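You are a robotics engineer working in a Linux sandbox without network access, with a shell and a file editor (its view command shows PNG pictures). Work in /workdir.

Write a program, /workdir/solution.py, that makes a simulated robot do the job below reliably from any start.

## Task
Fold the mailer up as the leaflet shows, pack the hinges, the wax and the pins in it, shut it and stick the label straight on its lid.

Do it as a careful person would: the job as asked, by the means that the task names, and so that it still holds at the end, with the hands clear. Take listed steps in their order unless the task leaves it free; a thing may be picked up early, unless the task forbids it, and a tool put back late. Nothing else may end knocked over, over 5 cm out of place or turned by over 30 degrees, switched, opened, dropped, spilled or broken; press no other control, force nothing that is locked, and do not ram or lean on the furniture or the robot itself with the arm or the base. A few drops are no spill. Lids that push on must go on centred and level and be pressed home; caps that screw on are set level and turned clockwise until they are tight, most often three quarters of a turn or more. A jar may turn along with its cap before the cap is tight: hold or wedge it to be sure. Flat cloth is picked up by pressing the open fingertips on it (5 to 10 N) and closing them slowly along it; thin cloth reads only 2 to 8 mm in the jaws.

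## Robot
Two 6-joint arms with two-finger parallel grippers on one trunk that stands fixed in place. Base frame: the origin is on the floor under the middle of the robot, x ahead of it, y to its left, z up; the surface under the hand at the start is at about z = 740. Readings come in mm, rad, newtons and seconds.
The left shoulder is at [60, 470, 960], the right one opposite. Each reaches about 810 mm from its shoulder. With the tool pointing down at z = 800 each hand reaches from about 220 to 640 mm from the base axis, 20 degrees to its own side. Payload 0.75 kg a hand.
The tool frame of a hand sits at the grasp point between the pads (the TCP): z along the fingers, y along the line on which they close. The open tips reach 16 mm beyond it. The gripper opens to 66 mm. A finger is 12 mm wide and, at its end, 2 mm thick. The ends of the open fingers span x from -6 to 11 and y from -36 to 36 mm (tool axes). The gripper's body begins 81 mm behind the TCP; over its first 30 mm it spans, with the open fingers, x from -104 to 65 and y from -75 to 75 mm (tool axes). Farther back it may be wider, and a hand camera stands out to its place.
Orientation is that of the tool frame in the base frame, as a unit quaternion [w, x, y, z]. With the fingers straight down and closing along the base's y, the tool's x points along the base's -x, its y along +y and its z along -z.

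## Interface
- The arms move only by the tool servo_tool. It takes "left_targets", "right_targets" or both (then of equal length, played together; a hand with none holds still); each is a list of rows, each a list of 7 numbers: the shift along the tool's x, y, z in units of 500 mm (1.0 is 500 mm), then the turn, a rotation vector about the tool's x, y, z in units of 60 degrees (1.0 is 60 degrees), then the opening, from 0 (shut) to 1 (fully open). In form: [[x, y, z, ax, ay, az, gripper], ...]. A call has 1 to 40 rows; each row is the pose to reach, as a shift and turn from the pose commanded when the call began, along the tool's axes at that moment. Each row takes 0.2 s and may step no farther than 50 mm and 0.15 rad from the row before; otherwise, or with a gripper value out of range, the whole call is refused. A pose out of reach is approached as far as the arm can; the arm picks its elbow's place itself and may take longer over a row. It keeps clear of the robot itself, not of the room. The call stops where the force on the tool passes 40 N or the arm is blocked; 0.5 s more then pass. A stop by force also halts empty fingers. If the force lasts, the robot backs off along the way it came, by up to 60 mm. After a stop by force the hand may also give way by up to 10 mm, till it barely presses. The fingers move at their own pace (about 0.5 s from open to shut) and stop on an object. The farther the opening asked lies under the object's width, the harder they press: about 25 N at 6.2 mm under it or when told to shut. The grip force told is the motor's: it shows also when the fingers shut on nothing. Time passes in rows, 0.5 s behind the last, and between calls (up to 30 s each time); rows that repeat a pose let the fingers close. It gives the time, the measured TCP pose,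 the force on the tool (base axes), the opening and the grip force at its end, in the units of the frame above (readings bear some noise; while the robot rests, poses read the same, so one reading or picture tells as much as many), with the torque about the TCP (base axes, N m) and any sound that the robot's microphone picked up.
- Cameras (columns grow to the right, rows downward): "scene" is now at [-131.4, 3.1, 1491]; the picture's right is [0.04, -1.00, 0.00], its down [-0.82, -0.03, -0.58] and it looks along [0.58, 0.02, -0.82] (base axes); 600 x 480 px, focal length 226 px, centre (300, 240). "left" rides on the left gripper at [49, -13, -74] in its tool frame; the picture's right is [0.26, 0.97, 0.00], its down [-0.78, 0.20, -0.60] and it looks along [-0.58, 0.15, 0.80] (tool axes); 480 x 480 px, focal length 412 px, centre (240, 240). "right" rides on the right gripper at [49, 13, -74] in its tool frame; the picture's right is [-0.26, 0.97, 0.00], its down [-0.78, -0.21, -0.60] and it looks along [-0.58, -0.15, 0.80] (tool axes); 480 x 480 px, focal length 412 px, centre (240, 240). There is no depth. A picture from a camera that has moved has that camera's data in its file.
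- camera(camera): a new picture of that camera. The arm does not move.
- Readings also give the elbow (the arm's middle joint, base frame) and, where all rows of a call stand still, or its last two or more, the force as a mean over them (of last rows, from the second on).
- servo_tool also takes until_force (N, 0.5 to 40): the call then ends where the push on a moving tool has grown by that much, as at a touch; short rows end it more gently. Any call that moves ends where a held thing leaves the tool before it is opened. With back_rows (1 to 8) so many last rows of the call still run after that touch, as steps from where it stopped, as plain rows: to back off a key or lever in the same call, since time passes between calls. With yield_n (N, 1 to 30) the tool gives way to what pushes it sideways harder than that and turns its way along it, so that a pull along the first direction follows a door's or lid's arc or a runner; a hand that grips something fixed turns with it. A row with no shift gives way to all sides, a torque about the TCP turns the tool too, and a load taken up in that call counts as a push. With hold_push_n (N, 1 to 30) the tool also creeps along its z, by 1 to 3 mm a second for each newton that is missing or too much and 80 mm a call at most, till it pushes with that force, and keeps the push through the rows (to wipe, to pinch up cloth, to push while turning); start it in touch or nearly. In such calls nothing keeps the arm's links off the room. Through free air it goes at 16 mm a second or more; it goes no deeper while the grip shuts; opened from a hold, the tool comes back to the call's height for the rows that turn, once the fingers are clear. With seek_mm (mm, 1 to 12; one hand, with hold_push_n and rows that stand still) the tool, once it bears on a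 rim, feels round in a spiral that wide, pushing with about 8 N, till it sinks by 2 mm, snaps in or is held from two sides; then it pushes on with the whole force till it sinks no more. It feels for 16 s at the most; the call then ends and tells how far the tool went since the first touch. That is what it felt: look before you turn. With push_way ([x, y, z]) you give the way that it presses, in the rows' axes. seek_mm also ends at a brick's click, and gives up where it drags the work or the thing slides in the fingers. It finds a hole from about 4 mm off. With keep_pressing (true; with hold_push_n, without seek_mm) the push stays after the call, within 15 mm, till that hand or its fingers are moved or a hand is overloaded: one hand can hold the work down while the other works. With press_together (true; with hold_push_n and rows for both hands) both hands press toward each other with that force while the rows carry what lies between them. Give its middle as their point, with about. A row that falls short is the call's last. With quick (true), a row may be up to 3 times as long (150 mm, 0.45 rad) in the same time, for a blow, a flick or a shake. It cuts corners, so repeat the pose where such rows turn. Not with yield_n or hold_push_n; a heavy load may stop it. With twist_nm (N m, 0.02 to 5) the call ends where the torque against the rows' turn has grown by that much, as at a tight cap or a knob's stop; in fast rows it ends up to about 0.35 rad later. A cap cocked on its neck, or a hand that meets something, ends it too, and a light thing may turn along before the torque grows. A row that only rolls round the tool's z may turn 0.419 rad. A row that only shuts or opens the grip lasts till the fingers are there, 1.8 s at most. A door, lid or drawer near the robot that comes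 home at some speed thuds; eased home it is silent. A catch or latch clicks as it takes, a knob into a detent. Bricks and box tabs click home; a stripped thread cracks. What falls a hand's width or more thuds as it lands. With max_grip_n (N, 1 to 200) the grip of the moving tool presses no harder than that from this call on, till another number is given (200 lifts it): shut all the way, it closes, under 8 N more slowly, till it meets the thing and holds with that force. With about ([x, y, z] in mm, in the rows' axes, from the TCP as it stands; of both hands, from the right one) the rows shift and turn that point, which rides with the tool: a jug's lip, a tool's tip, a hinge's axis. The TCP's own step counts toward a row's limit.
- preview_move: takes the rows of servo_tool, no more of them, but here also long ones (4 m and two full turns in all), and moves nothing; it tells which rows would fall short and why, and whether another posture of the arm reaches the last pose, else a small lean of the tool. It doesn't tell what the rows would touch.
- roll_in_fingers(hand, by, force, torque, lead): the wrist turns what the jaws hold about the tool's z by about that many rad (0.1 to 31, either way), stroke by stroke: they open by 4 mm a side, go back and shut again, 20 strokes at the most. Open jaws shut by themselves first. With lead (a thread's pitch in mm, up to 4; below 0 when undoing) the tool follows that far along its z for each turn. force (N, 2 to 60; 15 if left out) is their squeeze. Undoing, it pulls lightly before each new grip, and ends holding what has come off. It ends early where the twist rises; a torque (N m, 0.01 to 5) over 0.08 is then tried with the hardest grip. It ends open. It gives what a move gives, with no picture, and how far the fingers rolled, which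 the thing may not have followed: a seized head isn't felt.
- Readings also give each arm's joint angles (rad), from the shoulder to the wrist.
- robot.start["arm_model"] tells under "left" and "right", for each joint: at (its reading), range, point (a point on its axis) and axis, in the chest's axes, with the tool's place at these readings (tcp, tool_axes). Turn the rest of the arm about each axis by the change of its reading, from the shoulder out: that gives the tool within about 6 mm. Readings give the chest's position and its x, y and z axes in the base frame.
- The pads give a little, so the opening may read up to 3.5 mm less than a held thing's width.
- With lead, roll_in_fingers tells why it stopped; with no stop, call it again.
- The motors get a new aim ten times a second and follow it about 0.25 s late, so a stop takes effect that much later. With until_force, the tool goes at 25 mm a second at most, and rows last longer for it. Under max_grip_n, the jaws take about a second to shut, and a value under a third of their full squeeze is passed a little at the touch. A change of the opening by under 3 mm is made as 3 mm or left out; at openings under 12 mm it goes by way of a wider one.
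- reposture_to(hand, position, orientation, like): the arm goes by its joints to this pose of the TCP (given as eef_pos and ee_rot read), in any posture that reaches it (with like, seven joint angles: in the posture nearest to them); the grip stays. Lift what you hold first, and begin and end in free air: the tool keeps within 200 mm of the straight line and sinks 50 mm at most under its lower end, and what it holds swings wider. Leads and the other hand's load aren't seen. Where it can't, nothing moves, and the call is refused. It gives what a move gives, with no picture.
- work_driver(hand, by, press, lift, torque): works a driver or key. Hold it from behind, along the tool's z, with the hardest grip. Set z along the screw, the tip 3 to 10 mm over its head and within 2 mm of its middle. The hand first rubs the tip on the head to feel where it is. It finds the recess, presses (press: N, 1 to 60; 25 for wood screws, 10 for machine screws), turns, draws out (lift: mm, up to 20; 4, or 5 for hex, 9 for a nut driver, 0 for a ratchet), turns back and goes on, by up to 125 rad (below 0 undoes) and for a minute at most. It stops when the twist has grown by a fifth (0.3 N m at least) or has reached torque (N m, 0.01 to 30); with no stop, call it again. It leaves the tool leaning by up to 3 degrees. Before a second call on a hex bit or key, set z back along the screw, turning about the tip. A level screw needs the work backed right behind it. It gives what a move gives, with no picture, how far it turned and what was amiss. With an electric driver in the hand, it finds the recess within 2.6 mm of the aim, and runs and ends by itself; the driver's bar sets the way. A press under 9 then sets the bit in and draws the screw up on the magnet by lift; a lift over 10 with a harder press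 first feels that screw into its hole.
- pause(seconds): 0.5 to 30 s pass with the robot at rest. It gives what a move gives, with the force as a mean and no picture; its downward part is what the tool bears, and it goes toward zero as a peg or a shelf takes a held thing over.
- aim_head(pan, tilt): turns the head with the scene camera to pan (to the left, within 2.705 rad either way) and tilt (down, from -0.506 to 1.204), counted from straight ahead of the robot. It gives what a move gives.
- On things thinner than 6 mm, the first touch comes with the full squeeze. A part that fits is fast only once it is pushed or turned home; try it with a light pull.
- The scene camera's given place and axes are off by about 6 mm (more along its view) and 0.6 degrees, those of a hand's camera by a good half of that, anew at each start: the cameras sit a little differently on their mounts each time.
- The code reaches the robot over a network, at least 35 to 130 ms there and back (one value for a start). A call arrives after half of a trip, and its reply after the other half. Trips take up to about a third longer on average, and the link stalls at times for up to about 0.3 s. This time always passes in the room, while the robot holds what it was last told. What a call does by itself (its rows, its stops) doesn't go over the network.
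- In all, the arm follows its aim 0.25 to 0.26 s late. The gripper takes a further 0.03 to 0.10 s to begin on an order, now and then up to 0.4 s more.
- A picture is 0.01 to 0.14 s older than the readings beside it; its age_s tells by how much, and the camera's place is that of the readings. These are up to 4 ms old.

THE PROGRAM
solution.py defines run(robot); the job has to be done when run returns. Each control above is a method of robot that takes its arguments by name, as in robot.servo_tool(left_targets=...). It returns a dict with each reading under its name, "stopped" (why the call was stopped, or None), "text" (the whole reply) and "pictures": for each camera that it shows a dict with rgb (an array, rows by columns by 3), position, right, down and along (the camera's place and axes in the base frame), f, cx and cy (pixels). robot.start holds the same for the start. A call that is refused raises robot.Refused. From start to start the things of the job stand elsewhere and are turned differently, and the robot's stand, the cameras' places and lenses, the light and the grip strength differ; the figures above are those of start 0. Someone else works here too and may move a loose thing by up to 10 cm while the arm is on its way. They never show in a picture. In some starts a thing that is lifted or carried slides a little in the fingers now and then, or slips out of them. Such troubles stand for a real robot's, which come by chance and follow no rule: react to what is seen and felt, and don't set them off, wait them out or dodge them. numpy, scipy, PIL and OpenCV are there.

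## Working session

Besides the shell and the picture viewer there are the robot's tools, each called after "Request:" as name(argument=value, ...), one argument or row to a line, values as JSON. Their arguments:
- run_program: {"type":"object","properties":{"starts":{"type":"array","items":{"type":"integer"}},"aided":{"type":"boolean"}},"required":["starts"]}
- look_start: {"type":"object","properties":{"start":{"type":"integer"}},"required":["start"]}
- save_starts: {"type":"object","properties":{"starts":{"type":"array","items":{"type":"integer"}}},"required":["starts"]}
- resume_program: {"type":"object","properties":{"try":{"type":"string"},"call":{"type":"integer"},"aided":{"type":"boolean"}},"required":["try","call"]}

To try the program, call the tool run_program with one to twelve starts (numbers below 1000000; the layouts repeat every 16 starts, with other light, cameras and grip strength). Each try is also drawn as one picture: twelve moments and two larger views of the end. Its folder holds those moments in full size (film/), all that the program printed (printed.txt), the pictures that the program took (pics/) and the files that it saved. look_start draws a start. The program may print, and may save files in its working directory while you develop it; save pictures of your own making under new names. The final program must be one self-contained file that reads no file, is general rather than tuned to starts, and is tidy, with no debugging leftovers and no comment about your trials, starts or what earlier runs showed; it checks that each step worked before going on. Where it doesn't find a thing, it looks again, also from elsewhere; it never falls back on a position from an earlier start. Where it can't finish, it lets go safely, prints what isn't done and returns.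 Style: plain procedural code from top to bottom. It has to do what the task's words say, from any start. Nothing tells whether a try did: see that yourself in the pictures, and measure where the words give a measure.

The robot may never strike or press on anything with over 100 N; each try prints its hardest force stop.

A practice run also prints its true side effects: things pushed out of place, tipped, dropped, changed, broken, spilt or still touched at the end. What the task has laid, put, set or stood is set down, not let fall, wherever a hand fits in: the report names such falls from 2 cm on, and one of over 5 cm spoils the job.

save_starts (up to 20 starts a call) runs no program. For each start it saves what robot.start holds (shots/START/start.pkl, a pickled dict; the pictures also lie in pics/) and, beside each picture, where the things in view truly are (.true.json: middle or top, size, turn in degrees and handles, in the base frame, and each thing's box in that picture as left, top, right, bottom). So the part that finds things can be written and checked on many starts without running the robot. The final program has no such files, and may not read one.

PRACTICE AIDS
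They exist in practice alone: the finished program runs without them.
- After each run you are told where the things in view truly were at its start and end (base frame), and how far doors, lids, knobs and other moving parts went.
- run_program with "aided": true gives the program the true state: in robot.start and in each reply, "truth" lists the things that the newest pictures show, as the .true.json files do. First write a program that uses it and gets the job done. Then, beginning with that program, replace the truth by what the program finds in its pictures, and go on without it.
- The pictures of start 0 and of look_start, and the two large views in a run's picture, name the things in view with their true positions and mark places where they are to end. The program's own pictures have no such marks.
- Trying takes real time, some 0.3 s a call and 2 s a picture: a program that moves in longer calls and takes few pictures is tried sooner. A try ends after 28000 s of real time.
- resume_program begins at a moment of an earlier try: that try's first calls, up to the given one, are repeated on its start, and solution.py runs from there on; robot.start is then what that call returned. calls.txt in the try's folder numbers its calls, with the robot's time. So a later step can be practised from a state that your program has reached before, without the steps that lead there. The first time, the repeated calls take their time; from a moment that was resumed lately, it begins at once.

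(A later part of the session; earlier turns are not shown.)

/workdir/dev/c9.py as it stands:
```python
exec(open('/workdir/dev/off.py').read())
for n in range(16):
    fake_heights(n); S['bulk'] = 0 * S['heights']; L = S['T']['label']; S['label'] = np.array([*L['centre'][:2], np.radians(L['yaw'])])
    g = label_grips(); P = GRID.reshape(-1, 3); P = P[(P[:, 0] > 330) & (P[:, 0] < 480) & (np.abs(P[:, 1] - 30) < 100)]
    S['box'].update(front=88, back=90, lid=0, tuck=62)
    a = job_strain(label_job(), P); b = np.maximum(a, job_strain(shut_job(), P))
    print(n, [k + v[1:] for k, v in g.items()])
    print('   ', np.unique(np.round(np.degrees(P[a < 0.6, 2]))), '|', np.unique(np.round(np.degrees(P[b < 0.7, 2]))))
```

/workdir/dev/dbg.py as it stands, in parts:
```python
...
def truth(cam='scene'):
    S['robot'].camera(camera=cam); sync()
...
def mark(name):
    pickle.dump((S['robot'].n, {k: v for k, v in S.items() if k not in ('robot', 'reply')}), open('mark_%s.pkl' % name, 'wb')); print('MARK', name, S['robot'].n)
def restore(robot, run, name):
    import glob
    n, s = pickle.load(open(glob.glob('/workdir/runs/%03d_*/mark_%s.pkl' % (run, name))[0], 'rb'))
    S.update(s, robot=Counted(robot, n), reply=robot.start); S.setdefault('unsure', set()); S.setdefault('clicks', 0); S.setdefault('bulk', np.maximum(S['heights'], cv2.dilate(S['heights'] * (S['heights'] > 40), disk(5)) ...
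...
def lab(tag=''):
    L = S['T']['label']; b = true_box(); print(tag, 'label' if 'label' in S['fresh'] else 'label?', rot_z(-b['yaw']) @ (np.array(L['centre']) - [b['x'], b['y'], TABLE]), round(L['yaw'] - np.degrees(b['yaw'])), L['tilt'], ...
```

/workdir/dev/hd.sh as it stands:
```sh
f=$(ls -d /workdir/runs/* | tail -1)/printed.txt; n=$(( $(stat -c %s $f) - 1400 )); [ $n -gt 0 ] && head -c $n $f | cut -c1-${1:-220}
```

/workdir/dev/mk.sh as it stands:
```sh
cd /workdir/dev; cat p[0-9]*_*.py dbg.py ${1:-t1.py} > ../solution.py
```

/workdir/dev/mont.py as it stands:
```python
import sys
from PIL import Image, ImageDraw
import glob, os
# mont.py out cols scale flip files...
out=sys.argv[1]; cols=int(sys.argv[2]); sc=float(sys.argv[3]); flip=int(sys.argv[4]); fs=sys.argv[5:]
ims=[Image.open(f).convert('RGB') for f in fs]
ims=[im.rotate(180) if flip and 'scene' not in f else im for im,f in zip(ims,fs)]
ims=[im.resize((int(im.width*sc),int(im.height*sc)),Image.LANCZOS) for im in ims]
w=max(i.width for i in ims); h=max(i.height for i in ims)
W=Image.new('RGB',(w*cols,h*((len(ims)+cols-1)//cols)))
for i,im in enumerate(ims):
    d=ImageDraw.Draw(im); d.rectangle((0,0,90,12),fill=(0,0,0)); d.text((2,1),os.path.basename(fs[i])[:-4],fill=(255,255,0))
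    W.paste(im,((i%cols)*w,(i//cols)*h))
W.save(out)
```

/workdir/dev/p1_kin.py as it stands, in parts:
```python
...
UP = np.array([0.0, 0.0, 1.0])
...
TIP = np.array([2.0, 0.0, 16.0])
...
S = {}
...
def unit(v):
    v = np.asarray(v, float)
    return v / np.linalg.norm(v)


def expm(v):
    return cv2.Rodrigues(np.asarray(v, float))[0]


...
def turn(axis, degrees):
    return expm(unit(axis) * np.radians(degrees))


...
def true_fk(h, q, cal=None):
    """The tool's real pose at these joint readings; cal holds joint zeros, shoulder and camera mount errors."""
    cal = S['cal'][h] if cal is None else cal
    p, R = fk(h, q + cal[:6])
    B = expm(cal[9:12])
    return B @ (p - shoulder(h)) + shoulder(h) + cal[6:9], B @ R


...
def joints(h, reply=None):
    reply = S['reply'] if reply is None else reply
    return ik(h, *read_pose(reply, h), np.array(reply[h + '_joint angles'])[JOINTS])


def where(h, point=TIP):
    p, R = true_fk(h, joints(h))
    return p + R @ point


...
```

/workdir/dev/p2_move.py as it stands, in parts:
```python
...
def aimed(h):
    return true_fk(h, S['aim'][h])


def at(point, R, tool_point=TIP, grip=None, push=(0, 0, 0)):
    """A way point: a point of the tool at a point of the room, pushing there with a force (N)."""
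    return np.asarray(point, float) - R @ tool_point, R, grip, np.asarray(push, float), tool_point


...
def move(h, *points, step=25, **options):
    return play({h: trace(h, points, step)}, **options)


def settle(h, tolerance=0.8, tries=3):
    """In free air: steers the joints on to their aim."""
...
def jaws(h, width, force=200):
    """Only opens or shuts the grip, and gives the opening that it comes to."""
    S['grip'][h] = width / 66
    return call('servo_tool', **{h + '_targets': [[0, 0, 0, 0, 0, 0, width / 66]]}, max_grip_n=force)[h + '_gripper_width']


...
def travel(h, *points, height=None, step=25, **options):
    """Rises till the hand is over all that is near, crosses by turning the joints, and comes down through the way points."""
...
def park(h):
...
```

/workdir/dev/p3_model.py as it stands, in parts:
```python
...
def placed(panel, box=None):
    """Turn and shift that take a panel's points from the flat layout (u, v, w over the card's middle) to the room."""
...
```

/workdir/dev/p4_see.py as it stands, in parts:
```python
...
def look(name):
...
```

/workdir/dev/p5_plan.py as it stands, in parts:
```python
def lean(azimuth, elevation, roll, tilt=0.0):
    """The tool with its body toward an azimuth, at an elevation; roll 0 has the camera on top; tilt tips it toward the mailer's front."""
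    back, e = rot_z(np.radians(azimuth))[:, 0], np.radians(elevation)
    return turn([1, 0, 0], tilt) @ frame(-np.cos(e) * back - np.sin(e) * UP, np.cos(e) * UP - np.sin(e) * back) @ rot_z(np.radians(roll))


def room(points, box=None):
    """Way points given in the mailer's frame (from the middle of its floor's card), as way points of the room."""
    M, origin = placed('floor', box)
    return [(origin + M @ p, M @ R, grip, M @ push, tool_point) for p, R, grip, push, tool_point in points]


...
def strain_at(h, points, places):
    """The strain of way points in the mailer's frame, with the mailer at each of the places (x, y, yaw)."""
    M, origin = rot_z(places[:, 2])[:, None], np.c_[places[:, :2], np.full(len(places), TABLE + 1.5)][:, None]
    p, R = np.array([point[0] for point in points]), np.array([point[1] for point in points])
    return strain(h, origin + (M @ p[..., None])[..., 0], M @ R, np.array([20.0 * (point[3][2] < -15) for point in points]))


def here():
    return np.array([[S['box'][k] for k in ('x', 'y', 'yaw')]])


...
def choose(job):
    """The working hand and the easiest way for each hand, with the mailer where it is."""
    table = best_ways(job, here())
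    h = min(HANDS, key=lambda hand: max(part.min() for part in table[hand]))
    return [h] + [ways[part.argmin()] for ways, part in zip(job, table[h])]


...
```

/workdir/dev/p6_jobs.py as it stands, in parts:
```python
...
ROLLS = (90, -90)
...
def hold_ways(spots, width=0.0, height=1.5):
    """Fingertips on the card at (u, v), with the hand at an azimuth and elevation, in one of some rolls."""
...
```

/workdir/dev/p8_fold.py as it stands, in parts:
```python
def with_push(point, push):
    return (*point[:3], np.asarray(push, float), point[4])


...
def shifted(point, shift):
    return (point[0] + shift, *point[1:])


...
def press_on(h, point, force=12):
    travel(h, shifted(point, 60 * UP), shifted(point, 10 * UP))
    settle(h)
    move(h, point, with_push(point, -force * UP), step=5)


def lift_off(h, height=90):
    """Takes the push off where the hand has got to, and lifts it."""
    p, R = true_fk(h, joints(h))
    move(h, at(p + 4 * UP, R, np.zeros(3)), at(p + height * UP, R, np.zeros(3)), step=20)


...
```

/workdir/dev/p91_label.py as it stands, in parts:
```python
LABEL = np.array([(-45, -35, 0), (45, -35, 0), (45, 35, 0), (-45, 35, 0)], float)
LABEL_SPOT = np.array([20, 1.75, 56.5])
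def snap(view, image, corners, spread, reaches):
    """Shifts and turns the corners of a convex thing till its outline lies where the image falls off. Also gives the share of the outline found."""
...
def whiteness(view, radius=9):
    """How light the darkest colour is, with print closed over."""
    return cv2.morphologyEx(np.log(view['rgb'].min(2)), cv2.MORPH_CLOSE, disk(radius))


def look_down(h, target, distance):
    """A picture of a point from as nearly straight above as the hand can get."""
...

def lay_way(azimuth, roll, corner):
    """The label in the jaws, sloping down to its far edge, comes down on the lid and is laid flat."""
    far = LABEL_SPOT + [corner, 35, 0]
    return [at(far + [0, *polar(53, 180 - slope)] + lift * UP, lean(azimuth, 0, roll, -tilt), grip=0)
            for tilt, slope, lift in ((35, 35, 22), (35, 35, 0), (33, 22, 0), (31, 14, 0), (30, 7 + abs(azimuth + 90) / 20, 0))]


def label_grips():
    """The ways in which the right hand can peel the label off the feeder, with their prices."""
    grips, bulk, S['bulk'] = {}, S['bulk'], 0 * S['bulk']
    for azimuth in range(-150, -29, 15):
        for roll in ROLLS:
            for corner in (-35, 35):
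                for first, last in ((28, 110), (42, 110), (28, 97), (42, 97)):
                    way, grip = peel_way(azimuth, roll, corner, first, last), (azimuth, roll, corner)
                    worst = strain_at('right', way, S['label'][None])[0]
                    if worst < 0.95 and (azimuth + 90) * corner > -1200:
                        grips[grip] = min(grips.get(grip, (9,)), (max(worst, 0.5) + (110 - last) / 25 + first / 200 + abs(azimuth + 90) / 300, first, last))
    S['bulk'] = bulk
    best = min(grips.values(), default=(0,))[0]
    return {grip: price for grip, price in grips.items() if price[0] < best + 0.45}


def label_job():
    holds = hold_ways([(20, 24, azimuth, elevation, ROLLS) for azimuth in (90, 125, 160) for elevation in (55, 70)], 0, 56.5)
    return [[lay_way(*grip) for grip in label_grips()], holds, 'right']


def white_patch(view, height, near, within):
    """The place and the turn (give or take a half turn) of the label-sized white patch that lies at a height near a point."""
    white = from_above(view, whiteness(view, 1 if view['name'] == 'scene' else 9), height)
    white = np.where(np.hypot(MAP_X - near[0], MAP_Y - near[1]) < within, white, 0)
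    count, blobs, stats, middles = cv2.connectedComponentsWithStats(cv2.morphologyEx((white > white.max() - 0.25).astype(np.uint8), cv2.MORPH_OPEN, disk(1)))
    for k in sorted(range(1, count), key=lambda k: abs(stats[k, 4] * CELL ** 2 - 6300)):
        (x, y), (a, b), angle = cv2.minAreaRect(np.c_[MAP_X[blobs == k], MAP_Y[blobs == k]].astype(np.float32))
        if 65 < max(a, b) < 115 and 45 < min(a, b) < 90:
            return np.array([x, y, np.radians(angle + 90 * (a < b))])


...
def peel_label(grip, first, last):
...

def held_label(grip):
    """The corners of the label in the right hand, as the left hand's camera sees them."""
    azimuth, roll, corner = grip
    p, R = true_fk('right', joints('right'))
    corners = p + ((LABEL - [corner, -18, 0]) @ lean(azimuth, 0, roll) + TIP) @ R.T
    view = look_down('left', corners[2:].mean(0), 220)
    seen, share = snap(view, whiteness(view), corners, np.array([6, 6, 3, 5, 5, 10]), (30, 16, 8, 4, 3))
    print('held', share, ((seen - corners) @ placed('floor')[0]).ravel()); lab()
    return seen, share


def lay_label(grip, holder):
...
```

Request:
resume_program(
  try="077_start7",
  call=809,
  aided=true,
)

```text
start 7: the program ran to its end; ended at 2118 s after 109 calls; force stops 0; side effects: none; picture: runs/091_start7/film.png
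truly, at the start (base frame, mm): mailer middle [365.0, 29.0, 741.0], turned -107.0 degrees; hinges middle [320.0, 397.0, 753.0], turned -41.0 degrees; mailer inside top [369.0, 28.0, 743.0], turned -107.0 degrees; wax middle [482.0, 465.0, 750.0], turned -83.0 degrees; pins middle [619.0, 186.0, 752.0], turned 80.0 degrees; label middle [417.0, -301.0, 815.0], turned -75.0 degrees; mailer left inner wall middle [420.0, 207.0, 741.0], turned to 0.0 degrees (shut 90.0, open 0.0); mailer left wall top middle [411.0, 179.0, 741.0], turned to 0.0 degrees (shut 90.0, open 0.0); mailer left front ear middle [324.0, 166.0, 741.0], turned to -0.0 degrees (shut 90.0, open 0.0); mailer left outer wall middle [402.0, 149.0, 741.0], turned to -0.0 degrees (shut 90.0, open 0.0); mailer right front ear middle [253.0, -61.0, 741.0], turned to -0.0 degrees (shut 90.0, open 0.0); mailer right outer wall middle [327.0, -92.0, 741.0], turned to -0.0 degrees (shut 90.0, open 0.0); mailer front wall middle [287.0, 53.0, 741.0], turned to 0.0 degrees (shut 90.0, open 0.0); mailer right wall top middle [318.0, -121.0, 741.0], turned to 0.0 degrees (shut 90.0, open 0.0); mailer left back ear middle [477.0, 118.0, 741.0], turned to 0.0 degrees (shut 90.0, open 0.0); mailer right inner wall middle [309.0, -150.0, 741.0], turned to 0.0 degrees (shut 90.0, open 0.0)
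truly, at the end (base frame, mm): mailer middle [410.0, -16.0, 741.0], turned 45.0 degrees; label middle [418.0, -300.0, 815.0], turned -75.0 degrees; mailer left wall top middle [343.0, -84.0, 796.0], turned to 90.6 degrees (shut 90.0, open 0.0); mailer front wall middle [448.0, -55.0, 769.0], turned to 89.2 degrees (shut 90.0, open 0.0); mailer lid middle [409.0, -16.0, 794.0], turned to 91.3 degrees (shut 90.0, open 0.0); mailer tuck flap middle [446.0, -52.0, 768.0], turned to 88.3 degrees (shut 90.0, open 0.0); label feeder middle [464.0, -288.0, 777.0], turned -75.0 degrees; mailer left lid wing middle [348.0, -78.0, 774.0], turned to 88.9 degrees (shut 90.0, open 0.0); mailer left inner wall middle [345.0, -81.0, 769.0], turned to 88.6 degrees (shut 90.0, open 0.0); mailer left outer wall middle [340.0, -86.0, 769.0], turned to 89.5 degrees (shut 90.0, open 0.0); mailer right wall top middle [476.0, 51.0, 797.0], turned to 89.7 degrees (shut 90.0, open 0.0); mailer back wall middle [372.0, 21.0, 769.0], turned to 91.3 degrees (shut 90.0, open 0.0); mailer right inner wall middle [474.0, 49.0, 770.0], turned to 89.5 degrees (shut 90.0, open 0.0); mailer right outer wall middle [479.0, 54.0, 769.0], turned to 89.5 degrees (shut 90.0, open 0.0); mailer leaflet middle [804.0, 8.0, 873.0], turned -91.0 degrees
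truly, parts that move: mailer left inner wall turns from 90 (shut) to 0 (open) degrees: 0 at the start, 0 to 88.6 on the way, 88.6 at the end; mailer left wall top turns from 90 (shut) to 0 (open) degrees: 0 at the start, 0 to 90.7 on the way, 90.6 at the end; mailer left front ear turns from 90 (shut) to 0 (open) degrees: -0 at the start, -0 to 89.5 on the way, 89.5 at the end; mailer left outer wall turns from 90 (shut) to 0 (open) degrees: -0 at the start, -0 to 89.5 on the way, 89.5 at the end; mailer right front ear turns from 90 (shut) to 0 (open) degrees: -0 at the start, -0 to 89.5 on the way, 89.5 at the end; mailer right outer wall turns from 90 (shut) to 0 (open) degrees: -0 at the start, -0 to 89.5 on the way, 89.5 at the end; mailer front wall turns from 90 (shut) to 0 (open) degrees: 0 at the start, 0 to 90 on the way, 89.2 at the end; mailer right wall top turns from 90 (shut) to 0 (open) degrees: 0 at the start, 0 to 89.7 on the way, 89.7 at the end
rough [ 418.4 -297.4    1.8]
look down 0.0 0.0
label 0.921875 [np.float32(96.05563), np.float32(144.0366)] [2.4 3.5 0.1] 0.18160453215801908
route 5 [410. -15.  45.]
slid 5/5 r e [-1 -1  0] F [-1 -1  0] g 36 0 (411 -17 44 t0) lid:-37 tuck?19
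seen [1.4 3.5 0.3] 169 0.88 0.67
seen [1.  3.3 0.2] 202 0.87 0.88
end 2.0 N r e [-4  4 -2] F [0 2 6] g 2 20 (408 -18 45 t0) lid:-39 tuck:108
end 2.0 N r e [-3  1 -2] F [-6  0  7] g 2 20 (410 -19 45 t0) lid:19 tuck:55
(411 -18 45 t0) lid:4 tuck:60
seen [ 1.6  3.4 -0. ] 234 0.76 0.39
seen [ 1.5  3.5 -0.1] 98 0.59 0.35
0 r e [-2  2 -1] F [-2  0  4] g 0 26 (411 -18 45 t0) lid:37 tuck:66
1 r e [ 0  1 -2] F [-1 -1  3] g 0 26 (411 -18 45 t0) lid:52 tuck:67
end 0.0 N r e [ 0  1 -2] F [-1 -1  3] g 0 26 (411 -18 45 t0) lid:52 tuck:67
cradle l e [ 0  1 -2] F [0 7 3] g 66 0 (411 -18 45 t0) lid:52 tuck:67
0 r e [ 0 -2 -1] F [ 0 -1  3] g 0 26 (411 -18 45 t0) lid:54 tuck:83
0 l e [ 0 -1 -1] F [0 3 2] g 66 0 (411 -18 45 t0) lid:54 tuck:83
[0. 0. 0.] [0. 0. 0.]
1 r e [ 0 -3 -2] F [ 2 -2  3] g 0 26 (409 -16 45 t0) lid:56 tuck?89
1 l e [ 0 -1 -1] F [0 2 1] g 66 0 (409 -16 45 t0) lid:56 tuck?89
[0.  0.5 0.1] [0.5 2.1 1.8]
2 r e [ 0 -3 -1] F [-4 -3  4] g 0 26 (407 -14 45 t0) lid:55 tuck?89
2 l e [-2  2 -2] F [-1  6  0] g 66 1 (407 -14 45 t0) lid:55 tuck?89
[0.2 2.5 0.1] [1.2 3.1 4.2]
3 r e [2 1 2] F [-2 -3  2] g 0 26 (407 -14 45 t0) lid:58 tuck?89
3 l e [-2  2  3] F [ 0 13  7] g 66 1 (407 -14 45 t0) lid:58 tuck?89
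[-0.5  2.4 -0.4] [ 0.5 -1.   0.7]
4 r e [-1  0  0] F [-3 -2  2] g 0 26 (408 -15 45 t0) lid:64 tuck?89
4 l e [-2  0  2] F [ 0 13  6] g 66 1 (408 -15 45 t0) lid:64 tuck?89
[-0.4  2.4 -0.8] [ 0.4 -2.3 -0.9]
5 r e [-1  0 -3] F [-6 -2  2] g 0 26 (409 -16 45 t0) lid:70 tuck?89
5 l e [-2 -1  1] F [-1 12  5] g 66 0 (409 -16 45 t0) lid:70 tuck?89
[-0.3  2.3 -0.1] [ 0.6 -2.  -0.9]
down l e [-1  1  0] F [-1  6  3] g 66 1 (409 -16 45 t0) lid:79 tuck?89
down l e [-1  1  0] F [-1 10  5] g 65 0 (409 -16 45 t0) lid:88 tuck?89
(409 -16 45 t0) lid?88 tuck?89
0 r e [-5  1 -4] F [0 0 3] g 0 26 (409 -16 45 t0) lid:88 tuck?89
1 r e [ -9   0 -12] F [1 0 2] g 0 26 (409 -16 45 t0) lid:88 tuck?89
2 r e [-8  1 -3] F [-7  0 20] g 0 26 (410 -16 45 t0) lid:91 tuck?89
end 8.0 N r e [-8  1 -3] F [-7  0 20] g 0 26 (410 -16 45 t0) lid:91 tuck?89
(410 -16 45 t0) lid?91 tuck?89
seen [0.8 2.8 0.4] 150 0.71 0.78
seen [1.  2.7 0.3] 283 0.97 0.62
MARK label 918
[[411.  -13.3  45.3]] [0.1]
```

```bash
cd /workdir; sh dev/hd.sh 150 | head -30
```

```text
rough [ 418.4 -297.4    1.8]
look down 0.0 0.0
label 0.921875 [np.float32(96.05563), np.float32(144.0366)] [2.4 3.5 0.1] 0.18160453215801908
route 5 [410. -15.  45.]
slid 5/5 r e [-1 -1  0] F [-1 -1  0] g 36 0 (411 -17 44 t0) lid:-37 tuck?19
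seen [1.4 3.5 0.3] 169 0.88 0.67
seen [1.  3.3 0.2] 202 0.87 0.88
end 2.0 N r e [-4  4 -2] F [0 2 6] g 2 20 (408 -18 45 t0) lid:-39 tuck:108
end 2.0 N r e [-3  1 -2] F [-6  0  7] g 2 20 (410 -19 45 t0) lid:19 tuck:55
(411 -18 45 t0) lid:4 tuck:60
seen [ 1.6  3.4 -0. ] 234 0.76 0.39
seen [ 1.5  3.5 -0.1] 98 0.59 0.35
0 r e [-2  2 -1] F [-2  0  4] g 0 26 (411 -18 45 t0) lid:37 tuck:66
1 r e [ 0  1 -2] F [-1 -1  3] g 0 26 (411 -18 45 t0) lid:52 tuck:67
end 0.0 N r e [ 0  1 -2] F [-1 -1  3] g 0 26 (411 -18 45 t0) lid:52 tuck:67
cradle l e [ 0  1 -2] F [0 7 3] g 66 0 (411 -18 45 t0) lid:52 tuck:67
0 r e [ 0 -2 -1] F [ 0 -1  3] g 0 26 (411 -18 45 t0) lid:54 tuck:83
0 l e [ 0 -1 -1] F [0 3 2] g 66 0 (411 -18 45 t0) lid:54 tuck:83
[0. 0. 0.] [0. 0. 0.]
1 r e [ 0 -3 -2] F [ 2
```

```bash
cd /workdir; cat > dev/t1.py <<'E'
def run(robot):
    restore(robot, 91, 'label'); S['only'] = ['lid']
    park('left'); park('right')
    grips = label_grips()
    grip = min(grips, key=lambda g: grips[g][0] + max(strain_at('right', lay_way(*g), here())[0], 0.5))
    holder = choose(label_job())[2]
    print(grip, grips[grip], strain_at('right', lay_way(*grip), here()), holder[0][1][:, 2])
    peel_label(grip, *grips[grip][1:])
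    lay_label(grip, holder)
E
sh dev/mk.sh
```

```text
(no output)
```

Request:
resume_program(
  try="091_start7",
  call=918,
  aided=true,
)

```text
start 7: the program ran to its end; ended at 2228 s after 53 calls; force stops 0; side effects: none; picture: runs/092_start7/film.png
truly, at the start (base frame, mm): mailer middle [365.0, 29.0, 741.0], turned -107.0 degrees; hinges middle [320.0, 397.0, 753.0], turned -41.0 degrees; mailer inside top [369.0, 28.0, 743.0], turned -107.0 degrees; wax middle [482.0, 465.0, 750.0], turned -83.0 degrees; pins middle [619.0, 186.0, 752.0], turned 80.0 degrees; label middle [417.0, -301.0, 815.0], turned -75.0 degrees; mailer left inner wall middle [420.0, 207.0, 741.0], turned to 0.0 degrees (shut 90.0, open 0.0); mailer left wall top middle [411.0, 179.0, 741.0], turned to 0.0 degrees (shut 90.0, open 0.0); mailer left front ear middle [324.0, 166.0, 741.0], turned to -0.0 degrees (shut 90.0, open 0.0); mailer left outer wall middle [402.0, 149.0, 741.0], turned to -0.0 degrees (shut 90.0, open 0.0); mailer right front ear middle [253.0, -61.0, 741.0], turned to -0.0 degrees (shut 90.0, open 0.0); mailer right outer wall middle [327.0, -92.0, 741.0], turned to -0.0 degrees (shut 90.0, open 0.0); mailer front wall middle [287.0, 53.0, 741.0], turned to 0.0 degrees (shut 90.0, open 0.0); mailer right wall top middle [318.0, -121.0, 741.0], turned to 0.0 degrees (shut 90.0, open 0.0); mailer left back ear middle [477.0, 118.0, 741.0], turned to 0.0 degrees (shut 90.0, open 0.0); mailer right inner wall middle [309.0, -150.0, 741.0], turned to 0.0 degrees (shut 90.0, open 0.0)
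truly, at the end (base frame, mm): label middle [422.0, 7.0, 796.0], turned 54.0 degrees; mailer lid middle [408.0, -14.0, 794.0], turned to 91.5 degrees (shut 90.0, open 0.0); mailer right wall top middle [475.0, 54.0, 797.0], turned to 89.7 degrees (shut 90.0, open 0.0); mailer right lid wing middle [469.0, 49.0, 774.0], turned to 88.9 degrees (shut 90.0, open 0.0); mailer tuck flap middle [445.0, -50.0, 768.0], turned to 88.0 degrees (shut 90.0, open 0.0); mailer back wall middle [370.0, 23.0, 769.0], turned to 91.0 degrees (shut 90.0, open 0.0); mailer front wall middle [448.0, -52.0, 769.0], turned to 89.3 degrees (shut 90.0, open 0.0); mailer right inner wall middle [472.0, 51.0, 770.0], turned to 89.5 degrees (shut 90.0, open 0.0); mailer left wall top middle [342.0, -83.0, 796.0], turned to 90.6 degrees (shut 90.0, open 0.0); mailer right outer wall middle [477.0, 56.0, 769.0], turned to 89.5 degrees (shut 90.0, open 0.0); mailer left inner wall middle [345.0, -80.0, 769.0], turned to 88.6 degrees (shut 90.0, open 0.0); mailer left outer wall middle [340.0, -85.0, 769.0], turned to 89.5 degrees (shut 90.0, open 0.0); label feeder middle [465.0, -286.0, 777.0], turned -76.0 degrees; mailer leaflet middle [804.0, 8.0, 873.0], turned -91.0 degrees
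truly, parts that move: mailer left inner wall turns from 90 (shut) to 0 (open) degrees: 0 at the start, 0 to 88.6 on the way, 88.6 at the end; mailer left wall top turns from 90 (shut) to 0 (open) degrees: 0 at the start, 0 to 90.7 on the way, 90.6 at the end; mailer left front ear turns from 90 (shut) to 0 (open) degrees: -0 at the start, -0 to 89.5 on the way, 89.5 at the end; mailer left outer wall turns from 90 (shut) to 0 (open) degrees: -0 at the start, -0 to 89.5 on the way, 89.5 at the end; mailer right front ear turns from 90 (shut) to 0 (open) degrees: -0 at the start, -0 to 89.5 on the way, 89.5 at the end; mailer right outer wall turns from 90 (shut) to 0 (open) degrees: -0 at the start, -0 to 89.5 on the way, 89.5 at the end; mailer front wall turns from 90 (shut) to 0 (open) degrees: 0 at the start, 0 to 90 on the way, 89.3 at the end; mailer right wall top turns from 90 (shut) to 0 (open) degrees: 0 at the start, 0 to 89.7 on the way, 89.7 at the end
(-105, 90, -35) (0.6900000000000001, 28, 110) [0.5] [ 0.3 -0.5 -0.8]
peeled label [-188.1 -207.9  149. ] -120 60 [854.0, 924.0] [90.0, 70.0, 0.0]
MARK over 937
look down 0.09190746674101362 0.0
held 0.890625 [  2.5   5.3   1.4   1.6   5.5 -11.6  -5.2   0.9 -17.   -4.3   0.7  -4. ]
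 label [19.8  8.5 92. ] 0 43 [804.0, 860.0] [90.0, 70.0, 0.0]
look down 0.08539007690582565 0.0
held 0.890625 [  1.8   5.1   0.4   0.9   5.7 -12.2  -5.7   1.4 -17.3  -4.9   0.8  -4.8]
 label [ 23.3   9.2 108. ] 0 42 [820.0, 876.0] [90.0, 70.0, 0.0]
 label [21.2 12.7 83. ] 2 40 [798.0, 849.0] [90.0, 70.0, 0.0]
 r e [-3  2 -3] F [ 0 -1  2] g 0 32 (409 -16 45 t0) lid:91
 label [22.6  9.9 79. ] 4 33 [798.0, 841.0] [90.0, 70.0, 0.0]
 r e [-2  2  0] F [-5  1  2] g 0 32 (409 -16 45 t0) lid:91
 label [22.6  9.9 75. ] 5 25 [798.0, 833.0] [90.0, 70.0, 0.0]
 r e [-2  2 -1] F [-5  2  2] g 0 31 (409 -16 45 t0) lid:91
 label [24.7 10.6 72. ] 5 20 [797.0, 827.0] [90.0, 70.0, 0.0]
 r e [ 0  3 -1] F [-5  1  1] g 0 31 (409 -16 45 t0) lid:91
MARK laid 952
pressed label [23.3 12.  73. ] 8 45 [796.0, 830.0] [90.0, 70.0, 0.0]
open label [26.9  9.9 72. ] 8 25 [796.0, 828.0] [90.0, 70.0, 0.0]
 label [26.9  8.5 70. ] 8 14 [796.0, 823.0] [90.0, 70.0, 0.0]
 r e [-2  4 -4] F [ 8 -2 -5] g 8 0 (409 -16 45 t0) lid:92
 label [24.7  6.4 62. ] 8 10 [796.0, 807.0] [90.0, 70.0, 0.0]
 r e [-3  3 -5] F [ 8 -1 -4] g 8 0 (409 -16 45 t0) lid:92
 label [24.7  6.4 61. ] 8 10 [796.0, 806.0] [90.0, 70.0, 0.0]
 r e [-3  3 -4] F [ 6 -2 -3] g 8 0 (409 -16 45 t0) lid:92
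look down 0.14434439583499384 0.0
free label [25.5  7.1 56. ] 9 3 [794.0, 798.0] [90.0, 70.0, 0.0]
MARK wipe 971
```

```bash
cd /workdir; P=runs/092_start7/pics; ls $P | grep left.png | sort -n | tail -9 | tr '\n' ' '; python dev/mont.py m.png 4 0.95 0 $(ls $P/*left.png | sort -t/ -k4 -n | tail -9 | sed -n '1p;2p;3p;4p;6p;7p;8p;9p')
```

```text
1025_left.png 1029_left.png 1031_left.png 1033_left.png 1035_left.png 1037_left.png 1043_left.png 1045_left.png 1056_left.png 
```

View /workdir/m.png

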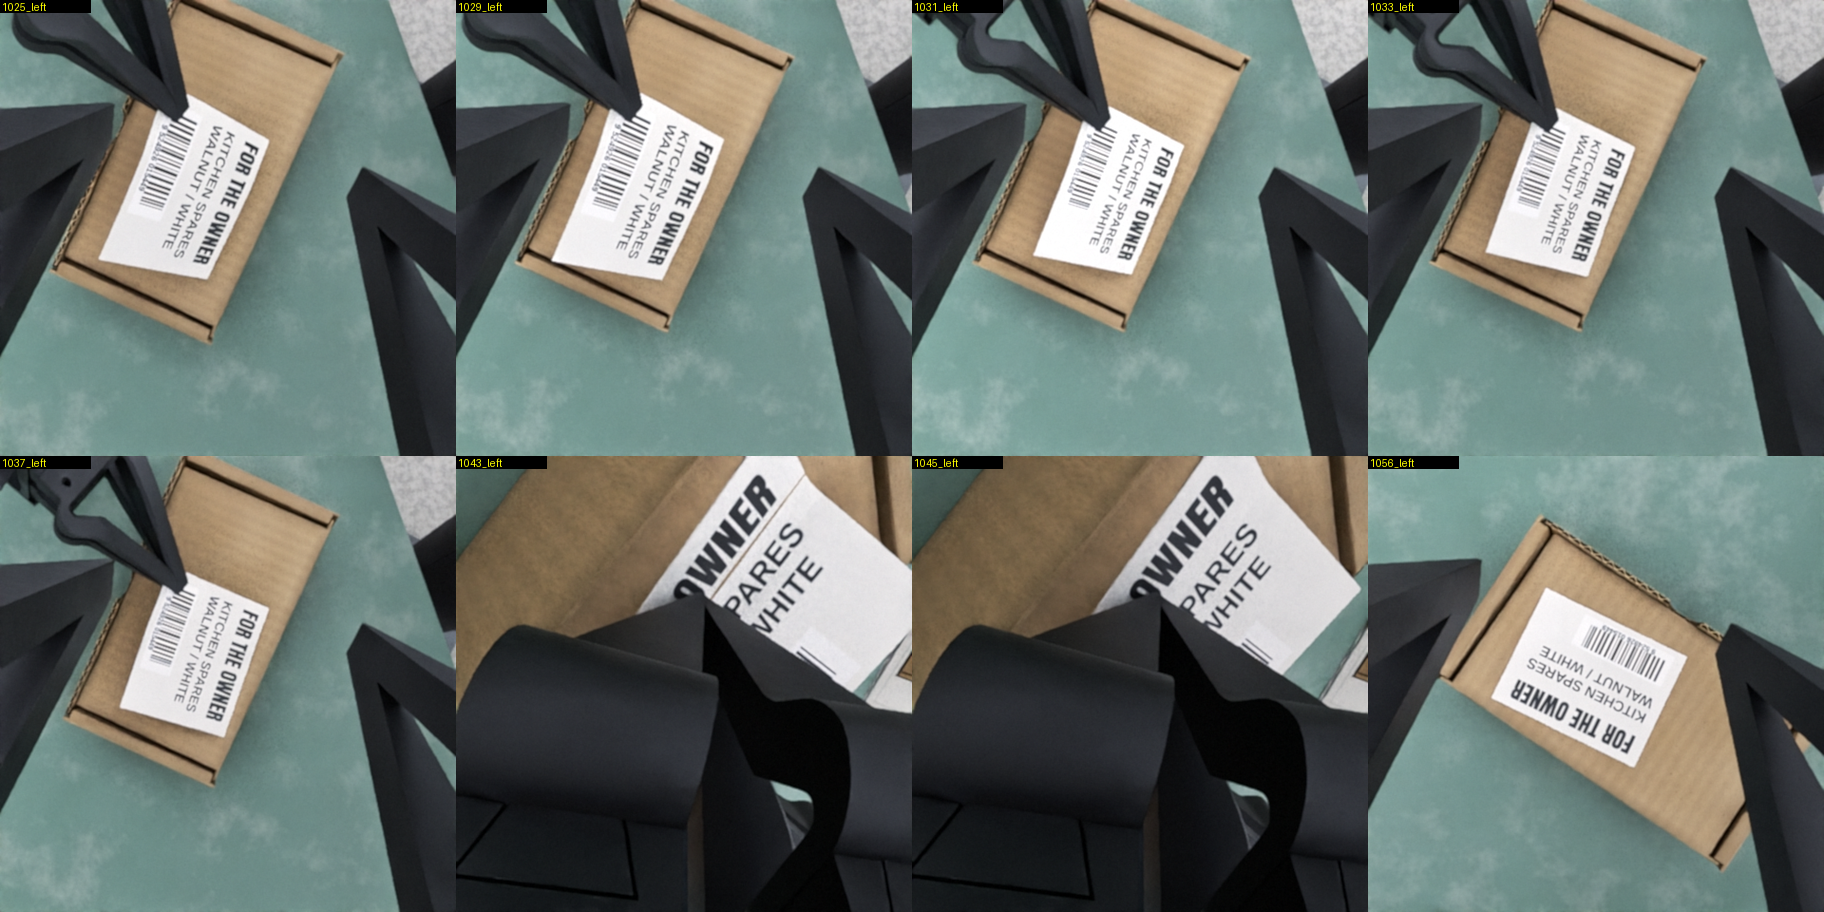

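```bash
cd /workdir; python - <<'E'
s=open('dev/p91_label.py').read()
a=s.index('def lay_way'); b=s.index('def label_grips')
s=s[:a]+'''def lay_way(azimuth, roll, corner):
    """The label in the jaws slopes down to its far edge; the hand is tipped against the label's droop."""
    R = turn([0, 1, 0], corner / 4) @ lean(azimuth, 0, roll, -20)
    return [at(LABEL_SPOT + [corner, -12, 25 + lift], R, grip=0) for lift in (25, 0)]


'''+s[b:]
a=s.index('def label_job'); b=s.index('def white_patch')
s=s[:a]+'''def tack_ways():
    """The shut fingertips on the two ends of the label's far edge."""
    poses = [(azimuth, elevation, roll) for azimuth in (90, 125, 160, 195, 55) for elevation in (60, 75) for roll in ROLLS]
    return [sum(hold_ways([(LABEL_SPOT[0] + u, LABEL_SPOT[1] + 30, azimuth, elevation, [roll]) for u in (-30, 30)], 0, 56), []) for azimuth, elevation, roll in poses]


def label_job():
    return [[lay_way(*grip) for grip in label_grips()], tack_ways(), 'right']


'''+s[b:]
a=s.index('def held_label')
s=s[:a]+'''def lay_label(grip, tacks):
    h, g, (azimuth, roll, corner), (M, origin) = 'right', 'left', grip, placed('floor')
    travel(h, room(lay_way(*grip))[0], height=100)
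    settle(h)
    mark('over')
    held = (LABEL - [corner, -18, 0]) @ lean(azimuth, 0, roll) + TIP
    look_down(g, origin + M @ (LABEL_SPOT + [0, 30, 15]), 220)
    for k, lift in enumerate((16, 8, 8, 8, 8, 8)):
        view, (p, R) = look(g), true_fk(h, joints(h))
        corners, share = snap(view, whiteness(view), p + held @ R.T, np.array([6, 6, 3, 5, 5, 10]), (30, 16, 8, 4, 3))
        held, middle, target = (corners - p) @ R, corners[2:].mean(0), origin + M @ (LABEL_SPOT + [0, 35, lift])
        skew = np.cross(unit(corners[2] - corners[3]), M[:, 0])
        print('held', share, M.T @ (middle - target), np.degrees(M.T @ skew)); lab()
        if k > 1 and np.linalg.norm(middle - target) < 2.5 and np.linalg.norm(np.degrees(skew) * [0.5, 0.5, 1]) < 0.8:
            break
        move(h, at(target + expm(skew) @ (p - middle), expm(skew) @ R, np.zeros(3)), step=5)
        settle(h)
    p, R = true_fk(h, joints(h))
    move(h, at(p - (lift + 1.5 + (middle - target)[2]) * UP, R, np.zeros(3)), step=3)
    settle(h)
    truth(g); lab('down')
    mark('laid')
    first, second = room(tacks)[::int(np.sign(corner))]
    press_on(g, first, 6)
    truth(g); lab('first')
    lift_off(g, 15)
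    move(g, shifted(second, 10 * UP))
    settle(g)
    move(g, second, with_push(second, -8 * UP), step=5)
    truth(g); lab('second')
    jaws(h, 8); truth(g); lab('open')
    p, R = aimed(h)
    move(h, at(p - 45 * R[:, 2], R, np.zeros(3)), step=5)
    truth(g); lab('away')
    lift_off(g)
    park(h)
    look_down(g, origin + M @ LABEL_SPOT, 220); lab('free')
    mark('wipe')
'''
open('dev/p91_label.py','w').write(s)
E
sh dev/mk.sh; python dev/c9.py 2>&1 | grep '|' | sed 's/.*|//; s/\.//g; s/  */ /g'
```

```text
 [-120 -112 -105 -82 -75 -68 -60 -53 -38 -30 -22 -15 -7 0 7 15 22 30 38 45]
 [-120 -112 -105 -82 -75 -68 -60 -53 -45 -38 -30 -22 -15 -7 0 7 15 22 30 38 45 53 60 68]
 [-82 -75 -68 -60 -53 -45 -38 -30 -22 -15 -7 0 7 15 22 30 38 45 53 60 68]
 [-128 -120 -112 -105 -82 -75 -68 -60 -53 -45 -38 -30 -22 -15 -7 0 7 15 22 30 38 45 53 60]
 [-105 -82 -75 -68 -60 -53 -45 -38 -30 -22 -15 -7 0 7 15 22 30 38 45 53 60 68]
 [-105 -82 -75 -68 -60 -53 -45 -38 -30 -22 -15 -7 0 7 15 22 30 38 45 53 60 68]
 [-105 -82 -75 -68 -60 -53 -45 -38 -30 -22 -15 -7 0 7 15 22 30 38 45 53 60 68]
 [-112 -105 -82 -75 -68 -60 -53 -45 -38 -30 -22 -15 -7 0 7 15 22 30 38 45 53 60 68]
 [-82 -75 -68 -60 -53 -45 -38 -30 -22 -15 -7 0 7 15 22 30 38 45 53 60 68]
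 [-112 -105 -82 -75 -68 -60 -53 -45 -38 -30 -22 -15 -7 0 7 15 22 30 38 45 53 60 68]
 [-112 -105 -82 -75 -68 -60 -53 -45 -38 -30 -22 -15 -7 0 7 15 22 30 38 45 53 60 68]
 [-142 -135 -128 -120 -68 -60 -53 -45 -38 -30 -22]
 [-112 -105 -82 -75 -68 -60 -53 -38 -30 -22 -15 -7 0 7 15 22 30 38 45 53]
 [-142 -135 -128 -120 -112 -68 -60 -53 -45 -38 -30 -22 -15 -7]
 [-82 -75 -68 -60 -53 -45 -38 -30 -22 -15 -7 0 7 15 22 30 38 45 53 60 68]
 [-82 -68 -60 -53 -45 -38 -30 -22 -15 -7 0 7 15 22 30 38 45 53 60 68]
```

Request:
resume_program(
  try="091_start7",
  call=918,
  aided=true,
)

```text
start 7: the program ran to its end; ended at 2232 s after 58 calls; force stops 0; side effects: parcel label is still touched; parcel label does not stay where it was left; picture: runs/093_start7/film.png
truly, at the start (base frame, mm): mailer middle [365.0, 29.0, 741.0], turned -107.0 degrees; hinges middle [320.0, 397.0, 753.0], turned -41.0 degrees; mailer inside top [369.0, 28.0, 743.0], turned -107.0 degrees; wax middle [482.0, 465.0, 750.0], turned -83.0 degrees; pins middle [619.0, 186.0, 752.0], turned 80.0 degrees; label middle [417.0, -301.0, 815.0], turned -75.0 degrees; mailer left inner wall middle [420.0, 207.0, 741.0], turned to 0.0 degrees (shut 90.0, open 0.0); mailer left wall top middle [411.0, 179.0, 741.0], turned to 0.0 degrees (shut 90.0, open 0.0); mailer left front ear middle [324.0, 166.0, 741.0], turned to -0.0 degrees (shut 90.0, open 0.0); mailer left outer wall middle [402.0, 149.0, 741.0], turned to -0.0 degrees (shut 90.0, open 0.0); mailer right front ear middle [253.0, -61.0, 741.0], turned to -0.0 degrees (shut 90.0, open 0.0); mailer right outer wall middle [327.0, -92.0, 741.0], turned to -0.0 degrees (shut 90.0, open 0.0); mailer front wall middle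 [287.0, 53.0, 741.0], turned to 0.0 degrees (shut 90.0, open 0.0); mailer right wall top middle [318.0, -121.0, 741.0], turned to 0.0 degrees (shut 90.0, open 0.0); mailer left back ear middle [477.0, 118.0, 741.0], turned to 0.0 degrees (shut 90.0, open 0.0); mailer right inner wall middle [309.0, -150.0, 741.0], turned to 0.0 degrees (shut 90.0, open 0.0)
truly, at the end (base frame, mm): label middle [207.0, -450.0, 1022.0], turned 168.0 degrees; mailer lid middle [409.0, -15.0, 794.0], turned to 91.5 degrees (shut 90.0, open 0.0); mailer right wall top middle [476.0, 52.0, 797.0], turned to 89.7 degrees (shut 90.0, open 0.0); mailer right lid wing middle [470.0, 47.0, 774.0], turned to 88.9 degrees (shut 90.0, open 0.0); mailer back wall middle [371.0, 22.0, 769.0], turned to 91.0 degrees (shut 90.0, open 0.0); mailer tuck flap middle [446.0, -52.0, 768.0], turned to 88.0 degrees (shut 90.0, open 0.0); mailer front wall middle [448.0, -54.0, 769.0], turned to 89.3 degrees (shut 90.0, open 0.0); mailer right inner wall middle [473.0, 49.0, 770.0], turned to 89.5 degrees (shut 90.0, open 0.0); mailer left wall top middle [343.0, -84.0, 796.0], turned to 90.6 degrees (shut 90.0, open 0.0); mailer right outer wall middle [478.0, 55.0, 769.0], turned to 89.5 degrees (shut 90.0, open 0.0); mailer left inner wall middle [345.0, -81.0, 769.0], turned to 88.6 degrees (shut 90.0, open 0.0); mailer left outer wall middle [340.0, -86.0, 769.0], turned to 89.5 degrees (shut 90.0, open 0.0); label feeder middle [466.0, -285.0, 777.0], turned -77.0 degrees; mailer leaflet middle [804.0, 8.0, 873.0], turned -91.0 degrees
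truly, parts that move: mailer left inner wall turns from 90 (shut) to 0 (open) degrees: 0 at the start, 0 to 88.6 on the way, 88.6 at the end; mailer left wall top turns from 90 (shut) to 0 (open) degrees: 0 at the start, 0 to 90.6 on the way, 90.6 at the end; mailer left front ear turns from 90 (shut) to 0 (open) degrees: -0 at the start, -0 to -0 on the way, -0 at the end; mailer left outer wall turns from 90 (shut) to 0 (open) degrees: -0 at the start, -0 to 89.5 on the way, 89.5 at the end; mailer right front ear turns from 90 (shut) to 0 (open) degrees: -0 at the start, -0 to -0 on the way, -0 at the end; mailer right outer wall turns from 90 (shut) to 0 (open) degrees: -0 at the start, -0 to 89.5 on the way, 89.5 at the end; mailer front wall turns from 90 (shut) to 0 (open) degrees: 0 at the start, 0 to 89.3 on the way, 89.3 at the end; mailer right wall top turns from 90 (shut) to 0 (open) degrees: 0 at the start, 0 to 89.7 on the way, 89.7 at the end
(-105, 90, -35) (0.6900000000000001, 28, 110) [0.1] [ 0.3 -0.4 -0.9]
peeled label [-183.1 -204.4  146. ] -116 59 [848.0, 925.0] [90.0, 70.0, 0.0]
MARK over 937
look down 0.13714844944636795 0.0
held 0.90625 [-11.7   7.8   7.3] [ 0.  -2.6 -7.4]
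 label [ 13.4  13.4 100. ] 7 29 [821.0, 859.0] [90.0, 70.0, 0.0]
held 0.921875 [ 0.7 -0.5  8.9] [-0.   0.4  0.3]
 label [20.5  4.9 93. ] -1 29 [814.0, 852.0] [90.0, 70.0, 0.0]
held 0.921875 [-1.   0.1 -0.4] [ 0.   0.2 -0.2]
 label [19.8  5.7 84. ] 0 29 [806.0, 843.0] [90.0, 70.0, 0.0]
down label [20.5  4.9 76. ] 0 29 [798.0, 835.0] [90.0, 70.0, 0.0]
MARK laid 954
first label [22.6  1.4 79. ] -6 36 [797.0, 841.0] [90.0, 70.0, 0.0]
second label [21.2  2.8 84. ] 1 50 [797.0, 850.0] [90.0, 70.0, 0.0]
open label [22.6  2.8 80. ] 1 46 [797.0, 844.0] [90.0, 70.0, 0.0]
away label [  0.7 -33.2  77. ] -11 24 [795.0, 839.0] [90.0, 70.0, 0.0]
look down 0.14434439583499384 0.0
free label [-450.4 -163.3  282. ] 122 91 [969.0, 1075.0] [90.0, 70.0, 0.0]
MARK wipe 976
```

```bash
cd /workdir; P=runs/093_start7/pics; ls $P | grep left.png | sort -n | tail -9 | tr '\n' ' '; python dev/mont.py m.png 3 1.1 0 $(ls $P/*left.png | sort -t/ -k4 -n | tail -7 | sed -n '1,6p')
```

```text
1027_left.png 1030_left.png 1035_left.png 1040_left.png 1046_left.png 1053_left.png 1055_left.png 1057_left.png 1063_left.png 
```

View /workdir/m.png

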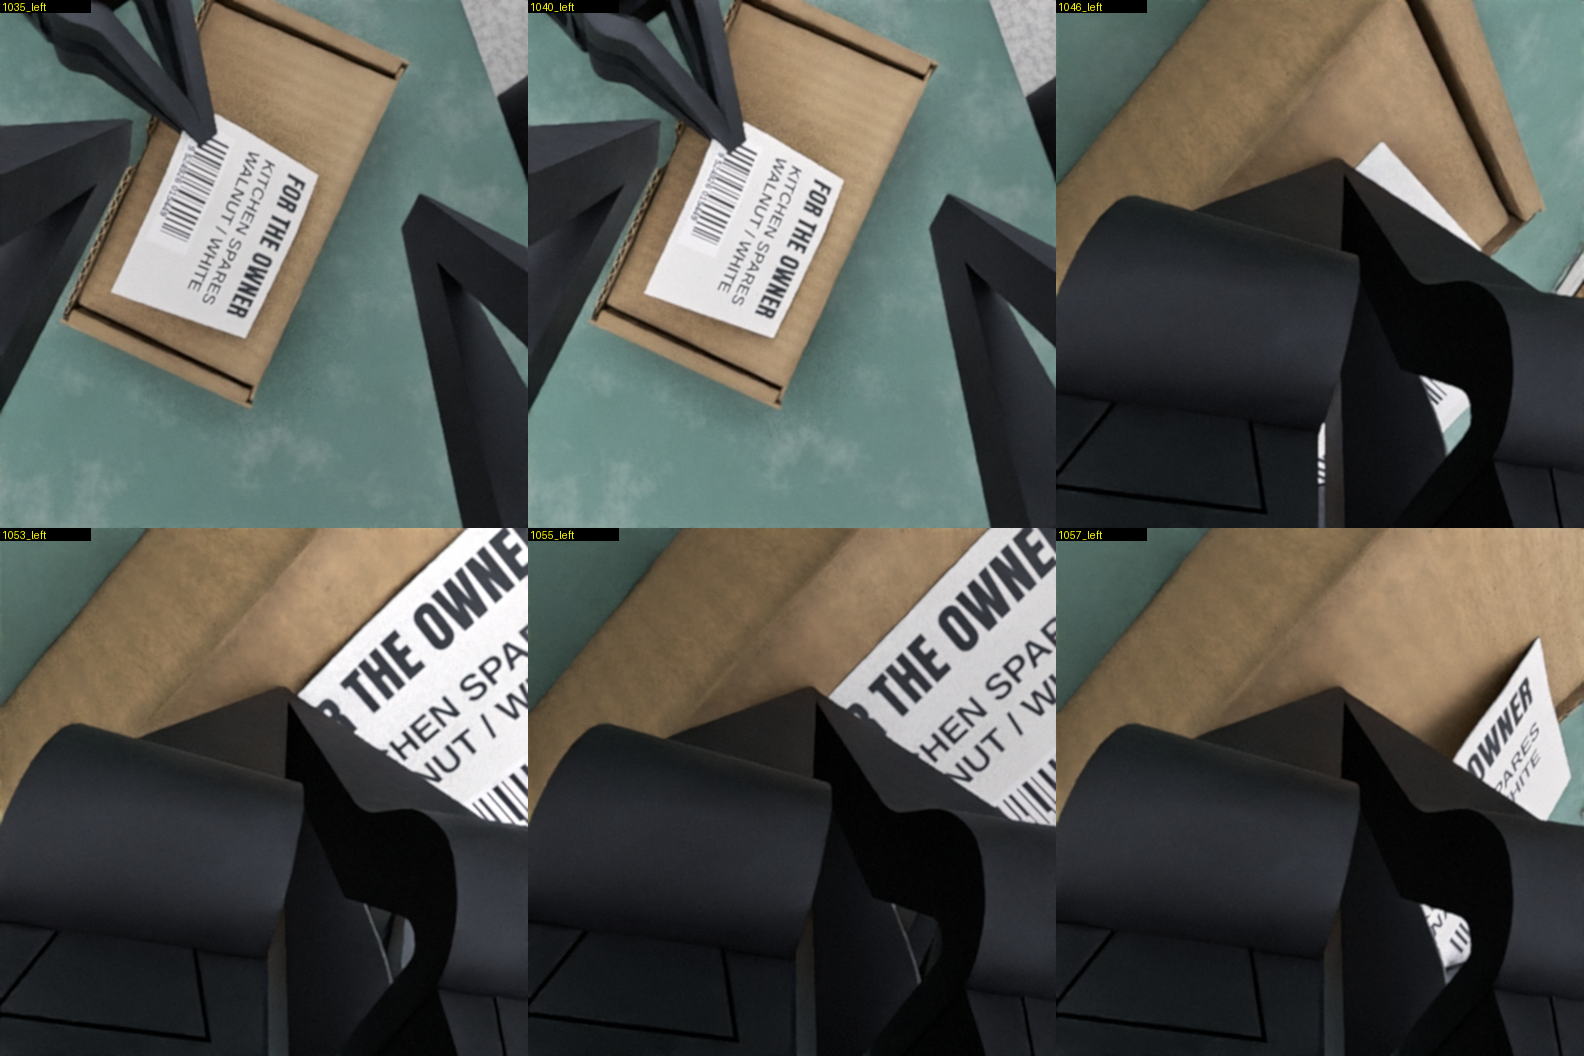

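```bash
cd /workdir; cat > dev/t1.py <<'E'
def run(robot):
    restore(robot, 93, 'laid'); S['only'] = ['lid']
    h, g = 'right', 'left'; M, origin = placed('floor')
    def see(tag):
        truth(g); lab(tag); print('   tip', M.T @ (where(h) - origin))
    p, R = aimed(h); tip = p + R @ TIP; see('start')
    for dz, dv in ((7, 2), (14, 4), (20, 5)):
        move(h, at(tip - dz * UP - dv * M[:, 1], R), step=3); settle(h); see(dz)
    tip = tip - dz * UP - dv * M[:, 1]
    move(h, at(tip, turn(M[:, 1], 8) @ R), step=3); settle(h); see('untwist')
    R = turn(M[:, 1], 8) @ R
    for a in (4, -4, 0):
        move(h, at(tip, turn(UP, a) @ R), step=3); settle(h); see(('yaw', a))
    move(h, at(tip + 6 * M[:, 0], R), step=3); settle(h); see('u+6')
    move(h, at(tip - 6 * M[:, 1], R), step=3); settle(h); see('v-6')
E
sh dev/mk.sh
```

```text
(no output)
```

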